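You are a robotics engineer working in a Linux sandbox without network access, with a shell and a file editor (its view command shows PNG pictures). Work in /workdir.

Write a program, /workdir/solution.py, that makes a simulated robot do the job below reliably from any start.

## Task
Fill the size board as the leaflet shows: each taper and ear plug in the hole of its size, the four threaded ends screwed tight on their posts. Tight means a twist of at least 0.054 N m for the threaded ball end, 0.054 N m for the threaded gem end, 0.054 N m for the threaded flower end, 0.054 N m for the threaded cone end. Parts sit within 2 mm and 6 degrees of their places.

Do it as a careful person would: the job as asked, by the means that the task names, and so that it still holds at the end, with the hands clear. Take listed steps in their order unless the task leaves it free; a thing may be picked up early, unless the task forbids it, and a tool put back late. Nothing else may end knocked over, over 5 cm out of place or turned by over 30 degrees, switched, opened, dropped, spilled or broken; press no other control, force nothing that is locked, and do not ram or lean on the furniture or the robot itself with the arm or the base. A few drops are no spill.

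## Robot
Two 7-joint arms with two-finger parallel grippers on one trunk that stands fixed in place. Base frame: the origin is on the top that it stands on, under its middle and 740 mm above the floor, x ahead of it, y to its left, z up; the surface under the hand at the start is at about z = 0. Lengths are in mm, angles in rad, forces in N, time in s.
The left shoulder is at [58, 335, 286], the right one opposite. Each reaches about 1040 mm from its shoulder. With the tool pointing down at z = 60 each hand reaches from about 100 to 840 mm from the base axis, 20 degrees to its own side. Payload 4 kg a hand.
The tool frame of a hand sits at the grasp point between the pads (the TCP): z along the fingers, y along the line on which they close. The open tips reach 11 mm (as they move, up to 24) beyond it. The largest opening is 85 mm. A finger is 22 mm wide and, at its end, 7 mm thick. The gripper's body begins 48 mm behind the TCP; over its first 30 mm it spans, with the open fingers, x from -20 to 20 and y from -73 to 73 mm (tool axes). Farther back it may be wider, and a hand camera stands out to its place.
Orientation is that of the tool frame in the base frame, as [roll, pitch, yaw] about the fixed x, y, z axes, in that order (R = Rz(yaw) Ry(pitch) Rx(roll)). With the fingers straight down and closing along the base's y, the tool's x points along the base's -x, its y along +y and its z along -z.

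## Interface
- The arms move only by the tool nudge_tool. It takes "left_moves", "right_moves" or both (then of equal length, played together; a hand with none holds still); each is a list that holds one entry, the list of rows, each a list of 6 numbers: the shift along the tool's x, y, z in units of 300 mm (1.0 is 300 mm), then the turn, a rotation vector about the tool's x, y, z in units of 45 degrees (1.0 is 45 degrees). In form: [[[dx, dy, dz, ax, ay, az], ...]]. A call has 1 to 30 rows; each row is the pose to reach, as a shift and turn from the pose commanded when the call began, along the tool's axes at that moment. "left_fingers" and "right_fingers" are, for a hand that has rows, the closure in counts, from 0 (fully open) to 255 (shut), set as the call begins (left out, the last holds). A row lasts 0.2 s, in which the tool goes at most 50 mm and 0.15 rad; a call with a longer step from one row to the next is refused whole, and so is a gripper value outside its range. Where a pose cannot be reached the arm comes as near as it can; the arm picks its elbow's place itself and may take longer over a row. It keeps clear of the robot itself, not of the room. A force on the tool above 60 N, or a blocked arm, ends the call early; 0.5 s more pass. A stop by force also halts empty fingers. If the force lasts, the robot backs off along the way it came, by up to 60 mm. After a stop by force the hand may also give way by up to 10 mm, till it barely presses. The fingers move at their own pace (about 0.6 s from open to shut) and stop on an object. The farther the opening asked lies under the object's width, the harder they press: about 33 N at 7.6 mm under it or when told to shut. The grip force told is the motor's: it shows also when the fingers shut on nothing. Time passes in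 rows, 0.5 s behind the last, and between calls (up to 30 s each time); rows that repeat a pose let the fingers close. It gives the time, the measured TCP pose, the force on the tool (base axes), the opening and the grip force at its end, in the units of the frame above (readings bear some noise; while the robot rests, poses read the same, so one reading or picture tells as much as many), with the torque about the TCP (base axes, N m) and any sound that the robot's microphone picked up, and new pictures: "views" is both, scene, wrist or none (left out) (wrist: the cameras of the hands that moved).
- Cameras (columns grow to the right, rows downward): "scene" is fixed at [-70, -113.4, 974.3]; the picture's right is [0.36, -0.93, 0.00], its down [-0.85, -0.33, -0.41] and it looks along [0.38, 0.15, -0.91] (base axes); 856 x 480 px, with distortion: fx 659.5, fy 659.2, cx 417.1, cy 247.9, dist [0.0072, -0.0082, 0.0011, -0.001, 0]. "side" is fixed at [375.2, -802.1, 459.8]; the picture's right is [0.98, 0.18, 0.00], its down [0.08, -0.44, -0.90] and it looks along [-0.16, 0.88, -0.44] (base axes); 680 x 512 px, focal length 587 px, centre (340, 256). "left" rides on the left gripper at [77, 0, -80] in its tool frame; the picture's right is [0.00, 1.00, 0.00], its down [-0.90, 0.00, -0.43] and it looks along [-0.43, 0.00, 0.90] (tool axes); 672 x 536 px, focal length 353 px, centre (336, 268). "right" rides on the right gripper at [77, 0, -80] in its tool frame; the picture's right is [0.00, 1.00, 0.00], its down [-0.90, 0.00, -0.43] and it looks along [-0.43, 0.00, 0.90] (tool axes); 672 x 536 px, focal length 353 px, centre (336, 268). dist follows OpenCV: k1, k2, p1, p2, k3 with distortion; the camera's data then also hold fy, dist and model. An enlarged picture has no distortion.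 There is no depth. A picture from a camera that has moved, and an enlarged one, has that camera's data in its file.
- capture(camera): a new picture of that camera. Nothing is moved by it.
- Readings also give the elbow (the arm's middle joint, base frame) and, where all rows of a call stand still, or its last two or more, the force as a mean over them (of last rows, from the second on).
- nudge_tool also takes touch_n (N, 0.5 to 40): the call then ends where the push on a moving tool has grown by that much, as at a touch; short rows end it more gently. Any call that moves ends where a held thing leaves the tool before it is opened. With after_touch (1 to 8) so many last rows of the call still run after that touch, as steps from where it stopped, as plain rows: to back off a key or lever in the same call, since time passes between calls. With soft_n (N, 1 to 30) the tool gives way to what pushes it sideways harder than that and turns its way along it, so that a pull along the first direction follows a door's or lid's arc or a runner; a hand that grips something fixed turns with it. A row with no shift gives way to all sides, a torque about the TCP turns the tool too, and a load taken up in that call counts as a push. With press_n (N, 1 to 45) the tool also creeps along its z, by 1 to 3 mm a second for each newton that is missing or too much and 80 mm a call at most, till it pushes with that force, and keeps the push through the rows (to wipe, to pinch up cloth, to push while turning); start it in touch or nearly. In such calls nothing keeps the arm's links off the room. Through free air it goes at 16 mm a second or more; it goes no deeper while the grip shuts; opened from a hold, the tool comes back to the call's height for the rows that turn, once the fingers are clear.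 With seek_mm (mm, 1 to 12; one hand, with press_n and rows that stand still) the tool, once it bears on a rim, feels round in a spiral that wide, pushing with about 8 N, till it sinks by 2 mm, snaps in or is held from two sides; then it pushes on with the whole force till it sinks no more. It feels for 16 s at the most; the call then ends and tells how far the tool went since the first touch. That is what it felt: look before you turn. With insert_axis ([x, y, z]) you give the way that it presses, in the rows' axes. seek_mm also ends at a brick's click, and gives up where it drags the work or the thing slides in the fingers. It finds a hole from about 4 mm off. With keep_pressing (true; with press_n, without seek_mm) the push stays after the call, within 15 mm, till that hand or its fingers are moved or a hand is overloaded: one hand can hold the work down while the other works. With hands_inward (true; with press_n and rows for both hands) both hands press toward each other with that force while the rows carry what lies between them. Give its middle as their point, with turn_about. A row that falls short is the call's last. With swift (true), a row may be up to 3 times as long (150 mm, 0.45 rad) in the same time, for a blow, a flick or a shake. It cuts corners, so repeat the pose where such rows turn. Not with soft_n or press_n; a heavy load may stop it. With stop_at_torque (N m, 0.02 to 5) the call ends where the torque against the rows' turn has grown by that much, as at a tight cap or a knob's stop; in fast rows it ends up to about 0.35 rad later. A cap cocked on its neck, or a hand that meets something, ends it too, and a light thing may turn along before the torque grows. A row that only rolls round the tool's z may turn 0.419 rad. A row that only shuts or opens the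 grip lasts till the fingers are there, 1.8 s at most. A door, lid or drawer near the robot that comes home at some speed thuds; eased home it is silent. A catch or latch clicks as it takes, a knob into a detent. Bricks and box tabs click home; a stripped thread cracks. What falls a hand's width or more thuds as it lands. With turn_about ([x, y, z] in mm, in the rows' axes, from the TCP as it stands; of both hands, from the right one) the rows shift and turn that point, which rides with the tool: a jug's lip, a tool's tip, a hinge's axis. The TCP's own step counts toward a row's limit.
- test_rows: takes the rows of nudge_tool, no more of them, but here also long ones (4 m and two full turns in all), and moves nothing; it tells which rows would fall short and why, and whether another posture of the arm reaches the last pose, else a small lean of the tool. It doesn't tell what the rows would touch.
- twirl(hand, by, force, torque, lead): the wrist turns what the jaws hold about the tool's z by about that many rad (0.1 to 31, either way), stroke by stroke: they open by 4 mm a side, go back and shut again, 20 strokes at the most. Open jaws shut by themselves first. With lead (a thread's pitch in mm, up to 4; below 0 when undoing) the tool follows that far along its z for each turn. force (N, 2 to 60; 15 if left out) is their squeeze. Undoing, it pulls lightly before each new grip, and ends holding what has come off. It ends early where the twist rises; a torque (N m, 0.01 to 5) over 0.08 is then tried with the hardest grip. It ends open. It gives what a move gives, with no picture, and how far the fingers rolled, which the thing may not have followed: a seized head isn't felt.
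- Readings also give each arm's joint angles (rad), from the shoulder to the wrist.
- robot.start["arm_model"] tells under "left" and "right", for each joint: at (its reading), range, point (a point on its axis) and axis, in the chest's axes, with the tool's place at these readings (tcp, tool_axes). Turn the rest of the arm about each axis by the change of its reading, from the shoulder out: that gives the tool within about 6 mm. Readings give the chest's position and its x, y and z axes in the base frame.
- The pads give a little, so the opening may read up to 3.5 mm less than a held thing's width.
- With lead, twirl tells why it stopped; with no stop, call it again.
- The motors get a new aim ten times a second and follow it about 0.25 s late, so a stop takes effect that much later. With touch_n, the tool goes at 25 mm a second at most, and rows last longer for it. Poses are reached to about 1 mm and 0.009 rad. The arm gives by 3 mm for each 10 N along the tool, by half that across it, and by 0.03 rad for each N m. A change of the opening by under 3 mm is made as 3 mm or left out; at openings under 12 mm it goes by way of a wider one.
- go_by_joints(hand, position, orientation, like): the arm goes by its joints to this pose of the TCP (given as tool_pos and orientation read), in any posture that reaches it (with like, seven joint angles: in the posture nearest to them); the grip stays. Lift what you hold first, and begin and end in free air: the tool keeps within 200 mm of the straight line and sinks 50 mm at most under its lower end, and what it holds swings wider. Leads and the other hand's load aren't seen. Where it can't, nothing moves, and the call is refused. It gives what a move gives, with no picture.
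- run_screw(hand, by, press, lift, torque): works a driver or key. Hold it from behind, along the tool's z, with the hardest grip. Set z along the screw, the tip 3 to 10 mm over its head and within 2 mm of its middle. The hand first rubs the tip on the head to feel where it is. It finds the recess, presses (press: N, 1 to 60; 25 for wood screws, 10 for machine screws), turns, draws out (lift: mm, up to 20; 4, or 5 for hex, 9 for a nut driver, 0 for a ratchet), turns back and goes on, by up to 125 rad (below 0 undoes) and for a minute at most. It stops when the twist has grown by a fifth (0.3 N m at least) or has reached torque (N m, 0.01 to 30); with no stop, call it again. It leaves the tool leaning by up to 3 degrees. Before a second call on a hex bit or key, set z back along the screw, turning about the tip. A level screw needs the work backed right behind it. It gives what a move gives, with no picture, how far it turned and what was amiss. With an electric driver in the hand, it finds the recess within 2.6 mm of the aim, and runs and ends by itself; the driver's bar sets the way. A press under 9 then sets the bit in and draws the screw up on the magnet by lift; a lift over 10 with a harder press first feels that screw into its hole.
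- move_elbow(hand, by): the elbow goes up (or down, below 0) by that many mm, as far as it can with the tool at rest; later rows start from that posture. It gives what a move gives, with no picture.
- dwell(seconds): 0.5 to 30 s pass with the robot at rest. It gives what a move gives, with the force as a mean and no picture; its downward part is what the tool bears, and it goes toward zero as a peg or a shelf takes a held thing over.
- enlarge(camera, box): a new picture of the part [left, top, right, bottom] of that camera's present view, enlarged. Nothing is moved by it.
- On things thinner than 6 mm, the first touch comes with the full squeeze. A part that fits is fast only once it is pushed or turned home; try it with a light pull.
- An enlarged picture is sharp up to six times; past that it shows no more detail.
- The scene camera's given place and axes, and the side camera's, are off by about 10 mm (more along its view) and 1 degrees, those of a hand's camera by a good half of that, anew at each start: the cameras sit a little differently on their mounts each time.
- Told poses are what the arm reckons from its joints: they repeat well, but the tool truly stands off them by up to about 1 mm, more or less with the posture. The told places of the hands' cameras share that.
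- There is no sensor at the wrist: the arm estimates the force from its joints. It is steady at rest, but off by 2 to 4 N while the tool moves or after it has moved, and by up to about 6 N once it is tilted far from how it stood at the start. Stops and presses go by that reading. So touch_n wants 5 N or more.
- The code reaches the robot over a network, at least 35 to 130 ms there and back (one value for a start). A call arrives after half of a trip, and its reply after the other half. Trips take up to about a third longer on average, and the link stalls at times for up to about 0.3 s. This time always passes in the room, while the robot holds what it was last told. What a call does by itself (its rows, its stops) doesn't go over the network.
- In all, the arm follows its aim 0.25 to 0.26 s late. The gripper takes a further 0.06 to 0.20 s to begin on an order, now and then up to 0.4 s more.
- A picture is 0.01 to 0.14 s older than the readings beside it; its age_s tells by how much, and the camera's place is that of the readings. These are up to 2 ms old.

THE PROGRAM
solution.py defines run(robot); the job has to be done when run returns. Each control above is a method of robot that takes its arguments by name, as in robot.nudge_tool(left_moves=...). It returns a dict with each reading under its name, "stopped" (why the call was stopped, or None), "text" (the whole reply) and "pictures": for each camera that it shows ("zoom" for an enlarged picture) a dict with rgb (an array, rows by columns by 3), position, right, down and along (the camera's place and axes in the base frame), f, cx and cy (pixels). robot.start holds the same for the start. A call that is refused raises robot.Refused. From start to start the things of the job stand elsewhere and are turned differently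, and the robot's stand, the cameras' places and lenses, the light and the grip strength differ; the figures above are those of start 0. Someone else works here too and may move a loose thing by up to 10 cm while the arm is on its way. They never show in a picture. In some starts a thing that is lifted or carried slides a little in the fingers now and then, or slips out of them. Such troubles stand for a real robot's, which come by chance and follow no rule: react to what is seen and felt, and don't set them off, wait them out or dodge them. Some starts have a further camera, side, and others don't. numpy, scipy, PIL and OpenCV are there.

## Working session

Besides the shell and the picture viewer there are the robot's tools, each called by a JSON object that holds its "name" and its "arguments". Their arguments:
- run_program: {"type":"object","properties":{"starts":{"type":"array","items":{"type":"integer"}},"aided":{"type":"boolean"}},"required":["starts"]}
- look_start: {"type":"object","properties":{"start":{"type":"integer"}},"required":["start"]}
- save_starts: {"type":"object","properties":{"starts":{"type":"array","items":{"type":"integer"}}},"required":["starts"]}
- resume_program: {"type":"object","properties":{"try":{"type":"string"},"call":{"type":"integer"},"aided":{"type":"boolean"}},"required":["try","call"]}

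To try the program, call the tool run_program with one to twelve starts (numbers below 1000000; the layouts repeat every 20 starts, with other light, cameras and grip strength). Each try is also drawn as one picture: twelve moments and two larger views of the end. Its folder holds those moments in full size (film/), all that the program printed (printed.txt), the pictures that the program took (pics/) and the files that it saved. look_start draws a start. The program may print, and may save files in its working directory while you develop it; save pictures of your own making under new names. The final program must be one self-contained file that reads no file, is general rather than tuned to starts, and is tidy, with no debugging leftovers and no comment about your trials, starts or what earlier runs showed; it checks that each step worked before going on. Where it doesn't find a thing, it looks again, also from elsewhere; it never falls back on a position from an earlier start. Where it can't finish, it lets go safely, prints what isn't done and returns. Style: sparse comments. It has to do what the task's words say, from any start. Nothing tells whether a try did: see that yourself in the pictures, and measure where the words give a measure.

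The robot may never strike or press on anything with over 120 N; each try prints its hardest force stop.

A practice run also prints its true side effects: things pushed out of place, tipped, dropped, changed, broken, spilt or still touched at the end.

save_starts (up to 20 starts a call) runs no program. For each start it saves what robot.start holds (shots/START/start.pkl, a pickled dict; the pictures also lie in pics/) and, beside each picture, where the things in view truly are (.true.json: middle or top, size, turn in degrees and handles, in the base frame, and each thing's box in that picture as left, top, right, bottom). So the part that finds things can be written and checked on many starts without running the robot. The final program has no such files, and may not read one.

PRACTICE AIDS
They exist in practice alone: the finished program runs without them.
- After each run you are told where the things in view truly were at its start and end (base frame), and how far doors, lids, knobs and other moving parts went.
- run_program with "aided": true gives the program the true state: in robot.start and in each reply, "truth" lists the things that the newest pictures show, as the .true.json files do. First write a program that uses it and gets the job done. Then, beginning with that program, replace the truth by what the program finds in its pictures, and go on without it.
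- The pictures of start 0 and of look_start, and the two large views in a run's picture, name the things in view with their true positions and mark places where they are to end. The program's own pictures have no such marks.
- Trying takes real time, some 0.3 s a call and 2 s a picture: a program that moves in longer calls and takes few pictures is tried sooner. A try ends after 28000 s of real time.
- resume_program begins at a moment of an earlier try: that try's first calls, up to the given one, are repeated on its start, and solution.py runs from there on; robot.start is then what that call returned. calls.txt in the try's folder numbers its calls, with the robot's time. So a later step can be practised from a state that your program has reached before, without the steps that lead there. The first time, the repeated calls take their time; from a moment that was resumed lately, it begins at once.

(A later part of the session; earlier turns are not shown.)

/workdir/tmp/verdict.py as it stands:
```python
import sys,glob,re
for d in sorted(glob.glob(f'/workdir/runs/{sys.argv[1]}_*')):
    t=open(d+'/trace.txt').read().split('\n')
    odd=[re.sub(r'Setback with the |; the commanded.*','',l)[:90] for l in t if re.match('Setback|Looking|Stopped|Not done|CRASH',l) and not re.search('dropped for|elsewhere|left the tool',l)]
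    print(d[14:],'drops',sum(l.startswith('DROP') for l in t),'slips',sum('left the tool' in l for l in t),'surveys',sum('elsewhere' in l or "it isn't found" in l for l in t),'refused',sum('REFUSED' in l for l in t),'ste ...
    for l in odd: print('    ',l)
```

{"name": "run_program", "arguments": {"starts": [3002,3023,3044,3065,3089,3110,3131,3152]}}

```text
start 3002: the program ran to its end; ended at 2558 s after 1096 calls; force stops 0; side effects: none; picture: runs/029_start3002/film.png
truly, at the start (base frame, mm): stretching taper middle [306.0, 240.0, 37.0], turned -96.0 degrees; stone ear plug middle [314.0, -290.0, 19.0], turned 115.0 degrees; stretching taper middle [357.0, 257.0, 38.0], turned -96.0 degrees; stone ear plug middle [343.0, -436.0, 10.0], turned -16.0 degrees; stretching taper middle [301.0, 195.0, 40.0], turned -96.0 degrees; stone ear plug middle [140.0, -296.0, 10.0], turned 107.0 degrees; stretching taper middle [347.0, 167.0, 41.0], turned -96.0 degrees; stone ear plug middle [134.0, -139.0, 10.0], turned 46.0 degrees; stretching taper middle [203.0, 149.0, 39.0], turned 60.0 degrees; stone ear plug middle [314.0, -238.0, 19.0], turned -35.0 degrees; threaded ball end middle [145.0, -350.0, 7.0], turned -66.0 degrees; threaded gem end middle [194.0, -53.0, 8.0], turned -165.0 degrees; threaded flower end middle [152.0, -94.0, 7.0], turned -11.0 degrees; threaded cone end middle [411.0, 89.0, 6.0], turned 165.0 degrees; pompom keyring middle [649.0, -360.0, 309.0], turned -94.0 degrees; suede tassel middle [649.0, 300.0, 305.0], turned -86.0 degrees
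truly, at the end (base frame, mm): stretching taper middle [356.0, 54.0, 47.0], turned 109.0 degrees; stone ear plug middle [309.0, 53.0, 24.0], turned -127.0 degrees; stretching taper middle [356.0, 11.0, 48.0], turned -124.0 degrees; stone ear plug middle [309.0, 12.0, 24.0], turned -115.0 degrees; stretching taper middle [356.0, -30.0, 50.0], turned -138.0 degrees; stone ear plug middle [309.0, -31.0, 24.0], turned 34.0 degrees; stretching taper middle [356.0, -72.0, 51.0], turned -126.0 degrees; stone ear plug middle [309.0, -72.0, 24.0], turned -150.0 degrees; stretching taper middle [356.0, -114.0, 53.0], turned 25.0 degrees; stone ear plug middle [309.0, -114.0, 24.0], turned 74.0 degrees; threaded ball end middle [250.0, 45.0, 37.0], turned -94.0 degrees; threaded gem end middle [250.0, -5.0, 34.0], turned 123.0 degrees; threaded flower end middle [250.0, -54.0, 33.0], turned -2.0 degrees; threaded cone end middle [250.0, -105.0, 37.0], turned -119.0 degrees; pompom keyring middle [649.0, -540.0, 309.0], turned -84.0 degrees; pompom keyring middle [649.0, -450.0, 309.0], turned -89.0 degrees
DROP 14 mm ear plug [329.  45. 110.]
Setback with the 14 mm ear plug: dropped for practice.
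Setback with the 14 mm ear plug: it was elsewhere.
DROP 18 mm ear plug [318. -81. 110.]
Setback with the 18 mm ear plug: dropped for practice.
END real 1745 cpu 132

start 3023: the program ran to its end; ended at 2934 s after 1264 calls; force stops 0; side effects: none; picture: runs/029_start3023/film.png
truly, at the start (base frame, mm): stretching taper middle [343.0, 241.0, 37.0], turned -116.0 degrees; stone ear plug middle [257.0, -423.0, 10.0], turned 91.0 degrees; stretching taper middle [396.0, 240.0, 38.0], turned -116.0 degrees; stone ear plug middle [419.0, 38.0, 10.0], turned 10.0 degrees; stretching taper middle [323.0, 201.0, 40.0], turned -116.0 degrees; stone ear plug middle [423.0, -163.0, 10.0], turned -12.0 degrees; stretching taper middle [357.0, 159.0, 41.0], turned -116.0 degrees; stone ear plug middle [301.0, -384.0, 10.0], turned -84.0 degrees; stretching taper middle [72.0, 47.0, 39.0], turned -27.0 degrees; stone ear plug middle [455.0, -332.0, 10.0], turned 35.0 degrees; threaded ball end middle [400.0, -286.0, 7.0], turned 121.0 degrees; threaded gem end middle [147.0, -10.0, 8.0], turned 85.0 degrees; threaded flower end middle [421.0, -75.0, 7.0], turned 124.0 degrees; threaded cone end middle [191.0, -379.0, 6.0], turned 84.0 degrees; pompom keyring middle [649.0, -360.0, 309.0], turned -94.0 degrees; leaflet middle [579.0, -69.0, 133.0], turned -96.0 degrees
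truly, at the end (base frame, mm): stretching taper middle [356.0, 54.0, 47.0], turned -171.0 degrees; stone ear plug middle [309.0, 54.0, 24.0], turned -152.0 degrees; stretching taper middle [356.0, 11.0, 48.0], turned -143.0 degrees; stone ear plug middle [309.0, 11.0, 24.0], turned -5.0 degrees; stretching taper middle [356.0, -31.0, 50.0], turned -157.0 degrees; stone ear plug middle [309.0, -30.0, 24.0], turned 133.0 degrees; stretching taper middle [356.0, -73.0, 51.0], turned 166.0 degrees; stone ear plug middle [309.0, -72.0, 24.0], turned 20.0 degrees; stretching taper middle [356.0, -115.0, 53.0], turned 137.0 degrees; stone ear plug middle [309.0, -114.0, 24.0], turned -79.0 degrees; threaded ball end middle [250.0, 45.0, 37.0], turned -27.0 degrees; threaded gem end middle [250.0, -5.0, 34.0], turned 118.0 degrees; threaded flower end middle [249.0, -56.0, 33.0], turned 116.0 degrees; threaded cone end middle [250.0, -105.0, 37.0], turned 51.0 degrees; pompom keyring middle [649.0, -540.0, 309.0], turned -84.0 degrees; pompom keyring middle [649.0, -450.0, 309.0], turned -89.0 degrees
DROP 12 mm taper [351. 236. 110.]
Setback with the 12 mm taper: dropped for practice.
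DROP 12 mm ear plug [331.  45. 110.]
Setback with the 12 mm ear plug: dropped for practice.
Setback with the 12 mm ear plug: it was elsewhere.
Setback with the 12 mm ear plug: the 12 mm ear plug doesn't go in.
Setback with the 12 mm ear plug: the 12 mm ear plug doesn't go in.
DROP threaded flower end [252. -53. 111.]
Setback with the threaded flower end: dropped for practice.
Setback with the threaded flower end: it was elsewhere.
END real 2067 cpu 173

start 3044: the program ran to its end; ended at 3246 s after 1222 calls; force stops 0; side effects: none; picture: runs/029_start3044/film.png
truly, at the start (base frame, mm): stretching taper middle [220.0, 150.0, 37.0], turned -80.0 degrees; stone ear plug middle [242.0, -478.0, 10.0], turned -53.0 degrees; stretching taper middle [263.0, 181.0, 38.0], turned -80.0 degrees; stone ear plug middle [381.0, -361.0, 10.0], turned -97.0 degrees; stretching taper middle [228.0, 106.0, 40.0], turned -80.0 degrees; stone ear plug middle [116.0, -149.0, 10.0], turned -56.0 degrees; stretching taper middle [279.0, 92.0, 41.0], turned -80.0 degrees; stone ear plug middle [63.0, -137.0, 10.0], turned 55.0 degrees; stretching taper middle [190.0, 2.0, 39.0], turned 10.0 degrees; stone ear plug middle [275.0, -254.0, 19.0], turned -103.0 degrees; threaded ball end middle [388.0, -258.0, 7.0], turned 1.0 degrees; threaded gem end middle [433.0, -166.0, 8.0], turned 102.0 degrees; threaded flower end middle [422.0, -319.0, 7.0], turned -1.0 degrees; threaded cone end middle [318.0, -474.0, 6.0], turned -95.0 degrees; pompom keyring middle [649.0, -500.0, 309.0], turned -89.0 degrees; leaflet middle [567.0, -63.0, 133.0], turned -91.0 degrees
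truly, at the end (base frame, mm): stretching taper middle [356.0, 3.0, 47.0], turned 119.0 degrees; stone ear plug middle [309.0, 3.0, 24.0], turned 83.0 degrees; stretching taper middle [455.0, -37.0, 7.0], turned 167.0 degrees; stone ear plug middle [309.0, -39.0, 24.0], turned -85.0 degrees; stretching taper middle [356.0, -80.0, 50.0], turned -138.0 degrees; stone ear plug middle [309.0, -81.0, 24.0], turned -19.0 degrees; stretching taper middle [356.0, -123.0, 51.0], turned -128.0 degrees; stone ear plug middle [310.0, -122.0, 24.0], turned 101.0 degrees; stretching taper middle [356.0, -165.0, 53.0], turned -36.0 degrees; stone ear plug middle [309.0, -165.0, 24.0], turned -70.0 degrees; threaded ball end middle [250.0, -6.0, 37.0], turned 151.0 degrees; threaded gem end middle [250.0, -56.0, 34.0], turned 86.0 degrees; threaded flower end middle [249.0, -106.0, 33.0], turned 73.0 degrees; threaded cone end middle [250.0, -156.0, 37.0], turned 148.0 degrees; pompom keyring middle [649.0, -500.0, 309.0], turned -89.0 degrees; suede tassel middle [649.0, 430.0, 305.0], turned -96.0 degrees
DROP 14 mm taper [358. -50. 110.]
Setback with the 14 mm taper: dropped for practice.
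Setback with the 14 mm taper: it was elsewhere.
Setback with the 14 mm taper: no grasp gets at the 14 mm taper.
Setback with the 14 mm taper: no grasp gets at the 14 mm taper.
Setback with the 14 mm taper: no grasp gets at the 14 mm taper.
Setback with the 14 mm taper: no grasp gets at the 14 mm taper.
Setback with the 14 mm taper: no grasp gets at the 14 mm taper.
Setback with the 14 mm taper: no grasp gets at the 14 mm taper.
Setback with the 14 mm taper: no grasp gets at the 14 mm taper.
DROP 14 mm ear plug [335. -42. 110.]
Setback with the 14 mm ear plug: dropped for practice.
Setback with the 14 mm ear plug: it was elsewhere.
DROP threaded cone end [ 427. -485.  111.]
Setback with the threaded cone end: dropped for practice.
Setback with the 14 mm taper: no grasp gets at the 14 mm taper.
Setback with the 14 mm taper: no grasp gets at the 14 mm taper.
Setback with the 14 mm taper: no grasp gets at the 14 mm taper.
Setback with the 14 mm taper: no grasp gets at the 14 mm taper.
Setback with the 14 mm taper: no grasp gets at the 14 mm taper.
Setback with the 14 mm taper: no grasp gets at the 14 mm taper.
Setback with the 14 mm taper: no grasp gets at the 14 mm taper.
Setback with the 14 mm taper: no grasp gets at the 14 mm taper.
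Setback with the 14 mm taper: no grasp gets at the 14 mm taper.
Setback with the 14 mm taper: no grasp gets at the 14 mm taper.
Setback with the 14 mm taper: no grasp gets at the 14 mm taper.
Setback with the 14 mm taper: no grasp gets at the 14 mm taper.
Setback with the 14 mm taper: no grasp gets at the 14 mm taper.
Setback with the 14 mm taper: no grasp gets at the 14 mm taper.
Not done: the 14 mm taper (no grasp gets at the 14 mm taper).
END real 2250 cpu 223

start 3065: the program ran to its end; ended at 4167 s after 1688 calls; force stops 0; side effects: none; picture: runs/029_start3065/film.png
truly, at the start (base frame, mm): stretching taper middle [216.0, 345.0, 37.0], turned -53.0 degrees; stone ear plug middle [105.0, -22.0, 10.0], turned 92.0 degrees; stretching taper middle [241.0, 391.0, 38.0], turned -53.0 degrees; stone ear plug middle [410.0, -297.0, 10.0], turned 18.0 degrees; stretching taper middle [243.0, 309.0, 40.0], turned -53.0 degrees; stone ear plug middle [175.0, 55.0, 10.0], turned 33.0 degrees; stretching taper middle [295.0, 319.0, 41.0], turned -53.0 degrees; stone ear plug middle [421.0, -244.0, 10.0], turned -5.0 degrees; stretching taper middle [386.0, 303.0, 39.0], turned 70.0 degrees; stone ear plug middle [119.0, 71.0, 10.0], turned 137.0 degrees; threaded ball end middle [141.0, -127.0, 7.0], turned 33.0 degrees; threaded gem end middle [349.0, -251.0, 17.0], turned -132.0 degrees; threaded flower end middle [274.0, -360.0, 7.0], turned 55.0 degrees; threaded cone end middle [254.0, -113.0, 16.0], turned 4.0 degrees; suede tassel middle [649.0, 400.0, 305.0], turned -86.0 degrees; pompom keyring middle [649.0, -260.0, 309.0], turned -94.0 degrees
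truly, at the end (base frame, mm): stretching taper middle [356.0, 154.0, 47.0], turned -38.0 degrees; stone ear plug middle [309.0, 154.0, 24.0], turned -105.0 degrees; stretching taper middle [356.0, 112.0, 48.0], turned -155.0 degrees; stone ear plug middle [309.0, 112.0, 24.0], turned -120.0 degrees; stretching taper middle [356.0, 70.0, 50.0], turned -130.0 degrees; stone ear plug middle [309.0, 70.0, 24.0], turned 175.0 degrees; stretching taper middle [356.0, 28.0, 51.0], turned -55.0 degrees; stone ear plug middle [309.0, 28.0, 24.0], turned 116.0 degrees; stretching taper middle [356.0, -14.0, 53.0], turned -77.0 degrees; stone ear plug middle [309.0, -14.0, 24.0], turned 16.0 degrees; threaded ball end middle [250.0, 145.0, 37.0], turned 114.0 degrees; threaded gem end middle [250.0, 95.0, 34.0], turned 105.0 degrees; threaded flower end middle [249.0, 45.0, 33.0], turned 71.0 degrees; threaded cone end middle [250.0, -5.0, 37.0], turned -75.0 degrees; suede tassel middle [649.0, 490.0, 305.0], turned -91.0 degrees; suede tassel middle [649.0, 580.0, 305.0], turned -96.0 degrees
DROP 12 mm taper [359. 171. 110.]
Setback with the 12 mm taper: dropped for practice.
Setback with the 12 mm taper: it was elsewhere.
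DROP 14 mm taper [375. 114. 109.]
Setback with the 14 mm taper: dropped for practice.
DROP 18 mm taper [341.  51. 110.]
Setback with the 18 mm taper: dropped for practice.
DROP 20 mm taper [363.  -3. 111.]
Setback with the 20 mm taper: dropped for practice.
Setback with the 20 mm taper: it isn't found.
Setback with the 20 mm taper: it was elsewhere.
DROP 12 mm ear plug [139.  -3. 110.]
Setback with the 12 mm ear plug: dropped for practice.
Setback with the 12 mm ear plug: it was elsewhere.
Setback with the 20 mm ear plug: it was elsewhere.
DROP threaded ball end [ 116. -111.  110.]
Setback with the threaded ball end: dropped for practice.
Setback with the threaded ball end: it was elsewhere.
DROP threaded gem end [250.  95. 110.]
Setback with the threaded gem end: dropped for practice.
END real 2616 cpu 294

start 3089: the program ran to its end; ended at 3558 s after 1416 calls; force stops 0; side effects: none; picture: runs/029_start3089/film.png
truly, at the start (base frame, mm): stretching taper middle [261.0, 249.0, 37.0], turned -80.0 degrees; stone ear plug middle [60.0, 69.0, 10.0], turned -137.0 degrees; stretching taper middle [304.0, 280.0, 38.0], turned -80.0 degrees; stone ear plug middle [270.0, -267.0, 19.0], turned -13.0 degrees; stretching taper middle [269.0, 205.0, 40.0], turned -80.0 degrees; stone ear plug middle [324.0, -365.0, 10.0], turned -151.0 degrees; stretching taper middle [320.0, 191.0, 41.0], turned -80.0 degrees; stone ear plug middle [220.0, -208.0, 19.0], turned -131.0 degrees; stretching taper middle [160.0, 237.0, 39.0], turned 61.0 degrees; stone ear plug middle [418.0, -205.0, 10.0], turned 148.0 degrees; threaded ball end middle [266.0, -182.0, 16.0], turned 167.0 degrees; threaded gem end middle [275.0, -315.0, 8.0], turned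 95.0 degrees; threaded flower end middle [128.0, 117.0, 7.0], turned -136.0 degrees; threaded cone end middle [85.0, -172.0, 6.0], turned 87.0 degrees; suede tassel middle [599.0, 350.0, 305.0], turned -86.0 degrees; suede tassel middle [599.0, 440.0, 305.0], turned -91.0 degrees
truly, at the end (base frame, mm): stretching taper middle [306.0, 104.0, 47.0], turned 117.0 degrees; stone ear plug middle [259.0, 104.0, 24.0], turned -26.0 degrees; stretching taper middle [306.0, 62.0, 48.0], turned -85.0 degrees; stone ear plug middle [259.0, 61.0, 24.0], turned 101.0 degrees; stretching taper middle [307.0, 20.0, 50.0], turned 168.0 degrees; stone ear plug middle [260.0, 20.0, 24.0], turned 126.0 degrees; stretching taper middle [307.0, -22.0, 51.0], turned -166.0 degrees; stone ear plug middle [260.0, -23.0, 24.0], turned -10.0 degrees; stretching taper middle [307.0, -64.0, 53.0], turned 30.0 degrees; stone ear plug middle [260.0, -64.0, 24.0], turned -130.0 degrees; threaded ball end middle [200.0, 95.0, 37.0], turned -147.0 degrees; threaded gem end middle [200.0, 45.0, 34.0], turned 142.0 degrees; threaded flower end middle [201.0, -6.0, 33.0], turned -127.0 degrees; threaded cone end middle [200.0, -55.0, 37.0], turned -81.0 degrees; pompom keyring middle [599.0, -490.0, 309.0], turned -84.0 degrees; suede tassel middle [599.0, 530.0, 305.0], turned -96.0 degrees
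DROP 16 mm taper [322.  57. 110.]
Setback with the 16 mm taper: dropped for practice.
Setback with the 16 mm taper: it was elsewhere.
DROP 18 mm taper [327.  -6. 110.]
Setback with the 18 mm taper: dropped for practice.
Setback with the 18 mm taper: it was elsewhere.
Setback with the 20 mm taper: stopped (right hand): the held thing left the tool; the commanded pose is now the measured one.
Setback with the 20 mm taper: it was elsewhere.
DROP threaded gem end [212.  77. 111.]
Setback with the threaded gem end: dropped for practice.
Setback with the threaded gem end: it was elsewhere.
DROP threaded cone end [176. -43. 110.]
Setback with the threaded cone end: dropped for practice.
Setback with the threaded cone end: it was elsewhere.
END real 2361 cpu 260

start 3110: the program ran to its end; ended at 3957 s after 1509 calls; force stops 0; side effects: none; picture: runs/029_start3110/film.png
truly, at the start (base frame, mm): stretching taper middle [350.0, 340.0, 37.0], turned -127.0 degrees; stone ear plug middle [419.0, -86.0, 10.0], turned -106.0 degrees; stretching taper middle [402.0, 329.0, 38.0], turned -127.0 degrees; stone ear plug middle [276.0, -323.0, 10.0], turned 2.0 degrees; stretching taper middle [323.0, 304.0, 40.0], turned -127.0 degrees; stone ear plug middle [91.0, -150.0, 10.0], turned 57.0 degrees; stretching taper middle [348.0, 257.0, 41.0], turned -127.0 degrees; stone ear plug middle [141.0, -38.0, 10.0], turned 119.0 degrees; stretching taper middle [199.0, 171.0, 39.0], turned -106.0 degrees; stone ear plug middle [425.0, -137.0, 10.0], turned 175.0 degrees; threaded ball end middle [76.0, -66.0, 7.0], turned 103.0 degrees; threaded gem end middle [431.0, 11.0, 8.0], turned -42.0 degrees; threaded flower end middle [398.0, -213.0,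 7.0], turned -136.0 degrees; threaded cone end middle [188.0, -110.0, 5.0], turned 62.0 degrees; pompom keyring middle [649.0, -260.0, 309.0], turned -94.0 degrees; pompom keyring middle [649.0, -350.0, 309.0], turned -89.0 degrees
truly, at the end (base frame, mm): stretching taper middle [356.0, 154.0, 47.0], turned 132.0 degrees; stone ear plug middle [309.0, 154.0, 24.0], turned -23.0 degrees; stretching taper middle [356.0, 112.0, 48.0], turned -146.0 degrees; stone ear plug middle [309.0, 112.0, 24.0], turned 126.0 degrees; stretching taper middle [356.0, 70.0, 50.0], turned -151.0 degrees; stone ear plug middle [309.0, 70.0, 24.0], turned -162.0 degrees; stretching taper middle [356.0, 28.0, 51.0], turned 176.0 degrees; stone ear plug middle [309.0, 28.0, 24.0], turned -106.0 degrees; stretching taper middle [356.0, -14.0, 53.0], turned 113.0 degrees; stone ear plug middle [309.0, -14.0, 24.0], turned 17.0 degrees; threaded ball end middle [250.0, 145.0, 37.0], turned -34.0 degrees; threaded gem end middle [250.0, 95.0, 34.0], turned -35.0 degrees; threaded flower end middle [251.0, 45.0, 33.0], turned -111.0 degrees; threaded cone end middle [250.0, -5.0, 37.0], turned 105.0 degrees; pompom keyring middle [649.0, -440.0, 309.0], turned -84.0 degrees; suede tassel middle [649.0, 490.0, 305.0], turned -91.0 degrees
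DROP 12 mm taper [380. 158. 110.]
Setback with the 12 mm taper: dropped for practice.
Setback with the 12 mm taper: it was elsewhere.
DROP 20 mm taper [219. 146. 110.]
Setback with the 20 mm taper: dropped for practice.
Setback with the 20 mm taper: stopped in row 4 (right hand): the held thing left the tool; the commanded pose is now the measured one.
Setback with the 20 mm taper: the 20 mm taper isn't where it was.
Setback with the 20 mm taper: stopped (right hand): the held thing left the tool; the commanded pose is now the measured one.
Setback with the 20 mm taper: it was elsewhere.
Setback with the 20 mm taper: it was elsewhere.
Setback with the 20 mm taper: it was elsewhere.
Setback with the 20 mm taper: it was elsewhere.
Setback with the 20 mm taper: the fingers didn't get hold of the 20 mm taper.
Setback with the 20 mm taper: it was elsewhere.
Setback with the 20 mm taper: the 20 mm taper doesn't go in.
Setback with the 18 mm ear plug: stopped (right hand): the held thing left the tool; the commanded pose is now the measured one.
END real 2609 cpu 333

start 3131: the program ran to its end; ended at 3710 s after 1509 calls; force stops 0; side effects: none; picture: runs/029_start3131/film.png
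truly, at the start (base frame, mm): stretching taper middle [206.0, 181.0, 37.0], turned -73.0 degrees; stone ear plug middle [391.0, -305.0, 10.0], turned 114.0 degrees; stretching taper middle [245.0, 216.0, 38.0], turned -73.0 degrees; stone ear plug middle [435.0, -284.0, 10.0], turned 41.0 degrees; stretching taper middle [219.0, 138.0, 40.0], turned -73.0 degrees; stone ear plug middle [372.0, -221.0, 10.0], turned 23.0 degrees; stretching taper middle [271.0, 130.0, 41.0], turned -73.0 degrees; stone ear plug middle [422.0, -227.0, 10.0], turned 110.0 degrees; stretching taper middle [393.0, 78.0, 39.0], turned -149.0 degrees; stone ear plug middle [417.0, -372.0, 10.0], turned 178.0 degrees; threaded ball end middle [167.0, -226.0, 7.0], turned -147.0 degrees; threaded gem end middle [418.0, -476.0, 8.0], turned 19.0 degrees; threaded flower end middle [146.0, -94.0, 7.0], turned 76.0 degrees; threaded cone end middle [163.0, -402.0, 16.0], turned 35.0 degrees; pompom keyring middle [649.0, -410.0, 309.0], turned -94.0 degrees; pompom keyring middle [649.0, -500.0, 309.0], turned -89.0 degrees
truly, at the end (base frame, mm): stretching taper middle [356.0, 4.0, 47.0], turned 107.0 degrees; stone ear plug middle [309.0, 4.0, 24.0], turned 91.0 degrees; stretching taper middle [356.0, -38.0, 48.0], turned -66.0 degrees; stone ear plug middle [309.0, -38.0, 24.0], turned -79.0 degrees; stretching taper middle [356.0, -80.0, 50.0], turned -142.0 degrees; stone ear plug middle [309.0, -80.0, 24.0], turned -114.0 degrees; stretching taper middle [356.0, -122.0, 51.0], turned -136.0 degrees; stone ear plug middle [308.0, -122.0, 24.0], turned -105.0 degrees; stretching taper middle [356.0, -164.0, 53.0], turned -160.0 degrees; stone ear plug middle [309.0, -164.0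, 24.0], turned 127.0 degrees; threaded ball end middle [250.0, -5.0, 37.0], turned -149.0 degrees; threaded gem end middle [250.0, -55.0, 34.0], turned -83.0 degrees; threaded flower end middle [249.0, -105.0, 33.0], turned 68.0 degrees; threaded cone end middle [249.0, -155.0, 37.0], turned -128.0 degrees; pompom keyring middle [649.0, -500.0, 309.0], turned -89.0 degrees; suede tassel middle [649.0, 430.0, 305.0], turned -96.0 degrees
DROP 14 mm taper [356. -39. 111.]
Setback with the 14 mm taper: dropped for practice.
Setback with the 14 mm taper: it was elsewhere.
Setback with the 12 mm ear plug: the 12 mm ear plug isn't where it was.
Setback with the 12 mm ear plug: it was elsewhere.
DROP 18 mm ear plug [ 288. -104.  110.]
Setback with the 18 mm ear plug: dropped for practice.
Setback with the 18 mm ear plug: it was elsewhere.
DROP threaded gem end [244. -51. 111.]
Setback with the threaded gem end: dropped for practice.
Setback with the threaded gem end: it was elsewhere.
Setback with the threaded gem end: no grasp gets at the threaded gem end.
Setback with the threaded gem end: no grasp gets at the threaded gem end.
Setback with the threaded gem end: no grasp gets at the threaded gem end.
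Setback with the threaded gem end: no grasp gets at the threaded gem end.
REFUSED it found no way there; nothing moved
DROP 16 mm ear plug [376. 229. 111.]
Setback with the 16 mm ear plug: dropped for practice.
Setback with the 16 mm ear plug: it was elsewhere.
END real 2371 cpu 272

start 3152: the program ran to its end; ended at 4566 s after 1881 calls; force stops 0; side effects: none; picture: runs/029_start3152/film.png
truly, at the start (base frame, mm): stretching taper middle [246.0, 206.0, 37.0], turned -83.0 degrees; stone ear plug middle [104.0, -243.0, 10.0], turned -155.0 degrees; stretching taper middle [291.0, 234.0, 38.0], turned -83.0 degrees; stone ear plug middle [140.0, -230.0, 10.0], turned -92.0 degrees; stretching taper middle [252.0, 161.0, 40.0], turned -83.0 degrees; stone ear plug middle [368.0, -387.0, 10.0], turned -116.0 degrees; stretching taper middle [302.0, 145.0, 41.0], turned -83.0 degrees; stone ear plug middle [189.0, -1.0, 10.0], turned -144.0 degrees; stretching taper middle [410.0, 70.0, 39.0], turned 48.0 degrees; stone ear plug middle [264.0, -185.0, 19.0], turned 135.0 degrees; threaded ball end middle [399.0, -268.0, 7.0], turned 176.0 degrees; threaded gem end middle [421.0, -58.0, 8.0], turned -95.0 degrees; threaded flower end middle [425.0, -1.0, 7.0], turned -62.0 degrees; threaded cone end middle [462.0, -359.0, 6.0], turned 140.0 degrees; leaflet middle [573.0, -79.0, 133.0], turned -87.0 degrees; pompom keyring middle [649.0, -360.0, 309.0], turned -94.0 degrees
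truly, at the end (base frame, mm): stretching taper middle [356.0, 54.0, 47.0], turned 45.0 degrees; stone ear plug middle [309.0, 54.0, 24.0], turned -72.0 degrees; stretching taper middle [356.0, 12.0, 48.0], turned 171.0 degrees; stone ear plug middle [309.0, 12.0, 24.0], turned 28.0 degrees; stretching taper middle [356.0, -30.0, 50.0], turned -145.0 degrees; stone ear plug middle [309.0, -30.0, 24.0], turned -87.0 degrees; stretching taper middle [356.0, -72.0, 51.0], turned 2.0 degrees; stone ear plug middle [309.0, -72.0, 24.0], turned 106.0 degrees; stretching taper middle [356.0, -114.0, 53.0], turned 75.0 degrees; stone ear plug middle [309.0, -114.0, 24.0], turned 121.0 degrees; threaded ball end middle [250.0, 45.0, 37.0], turned 26.0 degrees; threaded gem end middle [250.0, -5.0, 34.0], turned -110.0 degrees; threaded flower end middle [251.0, -55.0, 33.0], turned -82.0 degrees; threaded cone end middle [250.0, -105.0, 37.0], turned -113.0 degrees; pompom keyring middle [649.0, -540.0, 309.0], turned -84.0 degrees; pompom keyring middle [649.0, -450.0, 309.0], turned -89.0 degrees
DROP 12 mm taper [365.  58. 109.]
Setback with the 12 mm taper: dropped for practice.
DROP 14 mm taper [302. 236. 110.]
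Setback with the 14 mm taper: dropped for practice.
Setback with the 14 mm taper: stopped (left hand): the held thing left the tool; the commanded pose is now the measured one.
Setback with the 18 mm taper: the 18 mm taper slipped out.
DROP 18 mm taper [343. -73. 110.]
Setback with the 18 mm taper: dropped for practice.
Setback with the 18 mm taper: it was elsewhere.
DROP 20 mm taper [364. -79. 110.]
Setback with the 20 mm taper: dropped for practice.
Setback with the 20 mm taper: it was elsewhere.
Setback with the 20 mm taper: the 20 mm taper isn't where it was.
DROP 16 mm ear plug [ 349. -419.  110.]
Setback with the 16 mm ear plug: dropped for practice.
Setback with the 16 mm ear plug: it isn't found.
Setback with the 16 mm ear plug: it was elsewhere.
Setback with the 16 mm ear plug: stopped in row 2 (right hand): the held thing left the tool; the commanded pose is now the measured one.
Setback with the 16 mm ear plug: it was elsewhere.
DROP 20 mm ear plug [ 290. -191.  110.]
Setback with the 20 mm ear plug: dropped for practice.
Setback with the 20 mm ear plug: it was elsewhere.
DROP threaded ball end [218.  37. 110.]
Setback with the threaded ball end: dropped for practice.
Setback with the threaded ball end: it was elsewhere.
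END real 2879 cpu 315
```

```bash
cd /workdir; cat DROP; ls; wc -l src/*; python3 tmp/verdict.py 029
```

```text
0.3
DROP
__pycache__
all_truth.txt
bak
build.sh
data.py
debug_tail.py
devlib.py
kin.py
lib.py
mont.py
ortho.py
pics
runs
shots
solution.py
src
start0
tmp
   123 src/10_base.py
   341 src/20_arm.py
   111 src/30_parts.py
   152 src/40_view.py
    96 src/50_board.py
   193 src/55_room.py
   256 src/60_find.py
   230 src/70_plan.py
   181 src/80_scout.py
   311 src/90_job.py
  1994 total
029_start3002 drops 2 slips 0 surveys 1 refused 0 steps 0 aside 0
029_start3023 drops 3 slips 0 surveys 2 refused 0 steps 0 aside 0
     12 mm ear plug: the 12 mm ear plug doesn't go in.
     12 mm ear plug: the 12 mm ear plug doesn't go in.
029_start3044 drops 3 slips 0 surveys 2 refused 0 steps 0 aside 0
     14 mm taper: no grasp gets at the 14 mm taper.
     14 mm taper: no grasp gets at the 14 mm taper.
     14 mm taper: no grasp gets at the 14 mm taper.
     14 mm taper: no grasp gets at the 14 mm taper.
     14 mm taper: no grasp gets at the 14 mm taper.
     14 mm taper: no grasp gets at the 14 mm taper.
     14 mm taper: no grasp gets at the 14 mm taper.
     14 mm taper: no grasp gets at the 14 mm taper.
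     14 mm taper: no grasp gets at the 14 mm taper.
     14 mm taper: no grasp gets at the 14 mm taper.
     14 mm taper: no grasp gets at the 14 mm taper.
     14 mm taper: no grasp gets at the 14 mm taper.
     14 mm taper: no grasp gets at the 14 mm taper.
     14 mm taper: no grasp gets at the 14 mm taper.
     14 mm taper: no grasp gets at the 14 mm taper.
     14 mm taper: no grasp gets at the 14 mm taper.
     14 mm taper: no grasp gets at the 14 mm taper.
     14 mm taper: no grasp gets at the 14 mm taper.
     14 mm taper: no grasp gets at the 14 mm taper.
     14 mm taper: no grasp gets at the 14 mm taper.
     14 mm taper: no grasp gets at the 14 mm taper.
     Not done: the 14 mm taper (no grasp gets at the 14 mm taper).
029_start3065 drops 7 slips 0 surveys 6 refused 0 steps 0 aside 2
     20 mm taper: it isn't found.
029_start3089 drops 4 slips 1 surveys 5 refused 0 steps 0 aside 0
029_start3110 drops 2 slips 3 surveys 6 refused 0 steps 0 aside 0
     20 mm taper: the 20 mm taper isn't where it was.
     20 mm taper: the fingers didn't get hold of the 20 mm taper.
     20 mm taper: the 20 mm taper doesn't go in.
029_start3131 drops 4 slips 0 surveys 5 refused 1 steps 0 aside 1
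     12 mm ear plug: the 12 mm ear plug isn't where it was.
     threaded gem end: no grasp gets at the threaded gem end.
     threaded gem end: no grasp gets at the threaded gem end.
     threaded gem end: no grasp gets at the threaded gem end.
     threaded gem end: no grasp gets at the threaded gem end.
029_start3152 drops 7 slips 2 surveys 7 refused 0 steps 0 aside 2
     18 mm taper: the 18 mm taper slipped out.
     20 mm taper: the 20 mm taper isn't where it was.
     16 mm ear plug: it isn't found.
```

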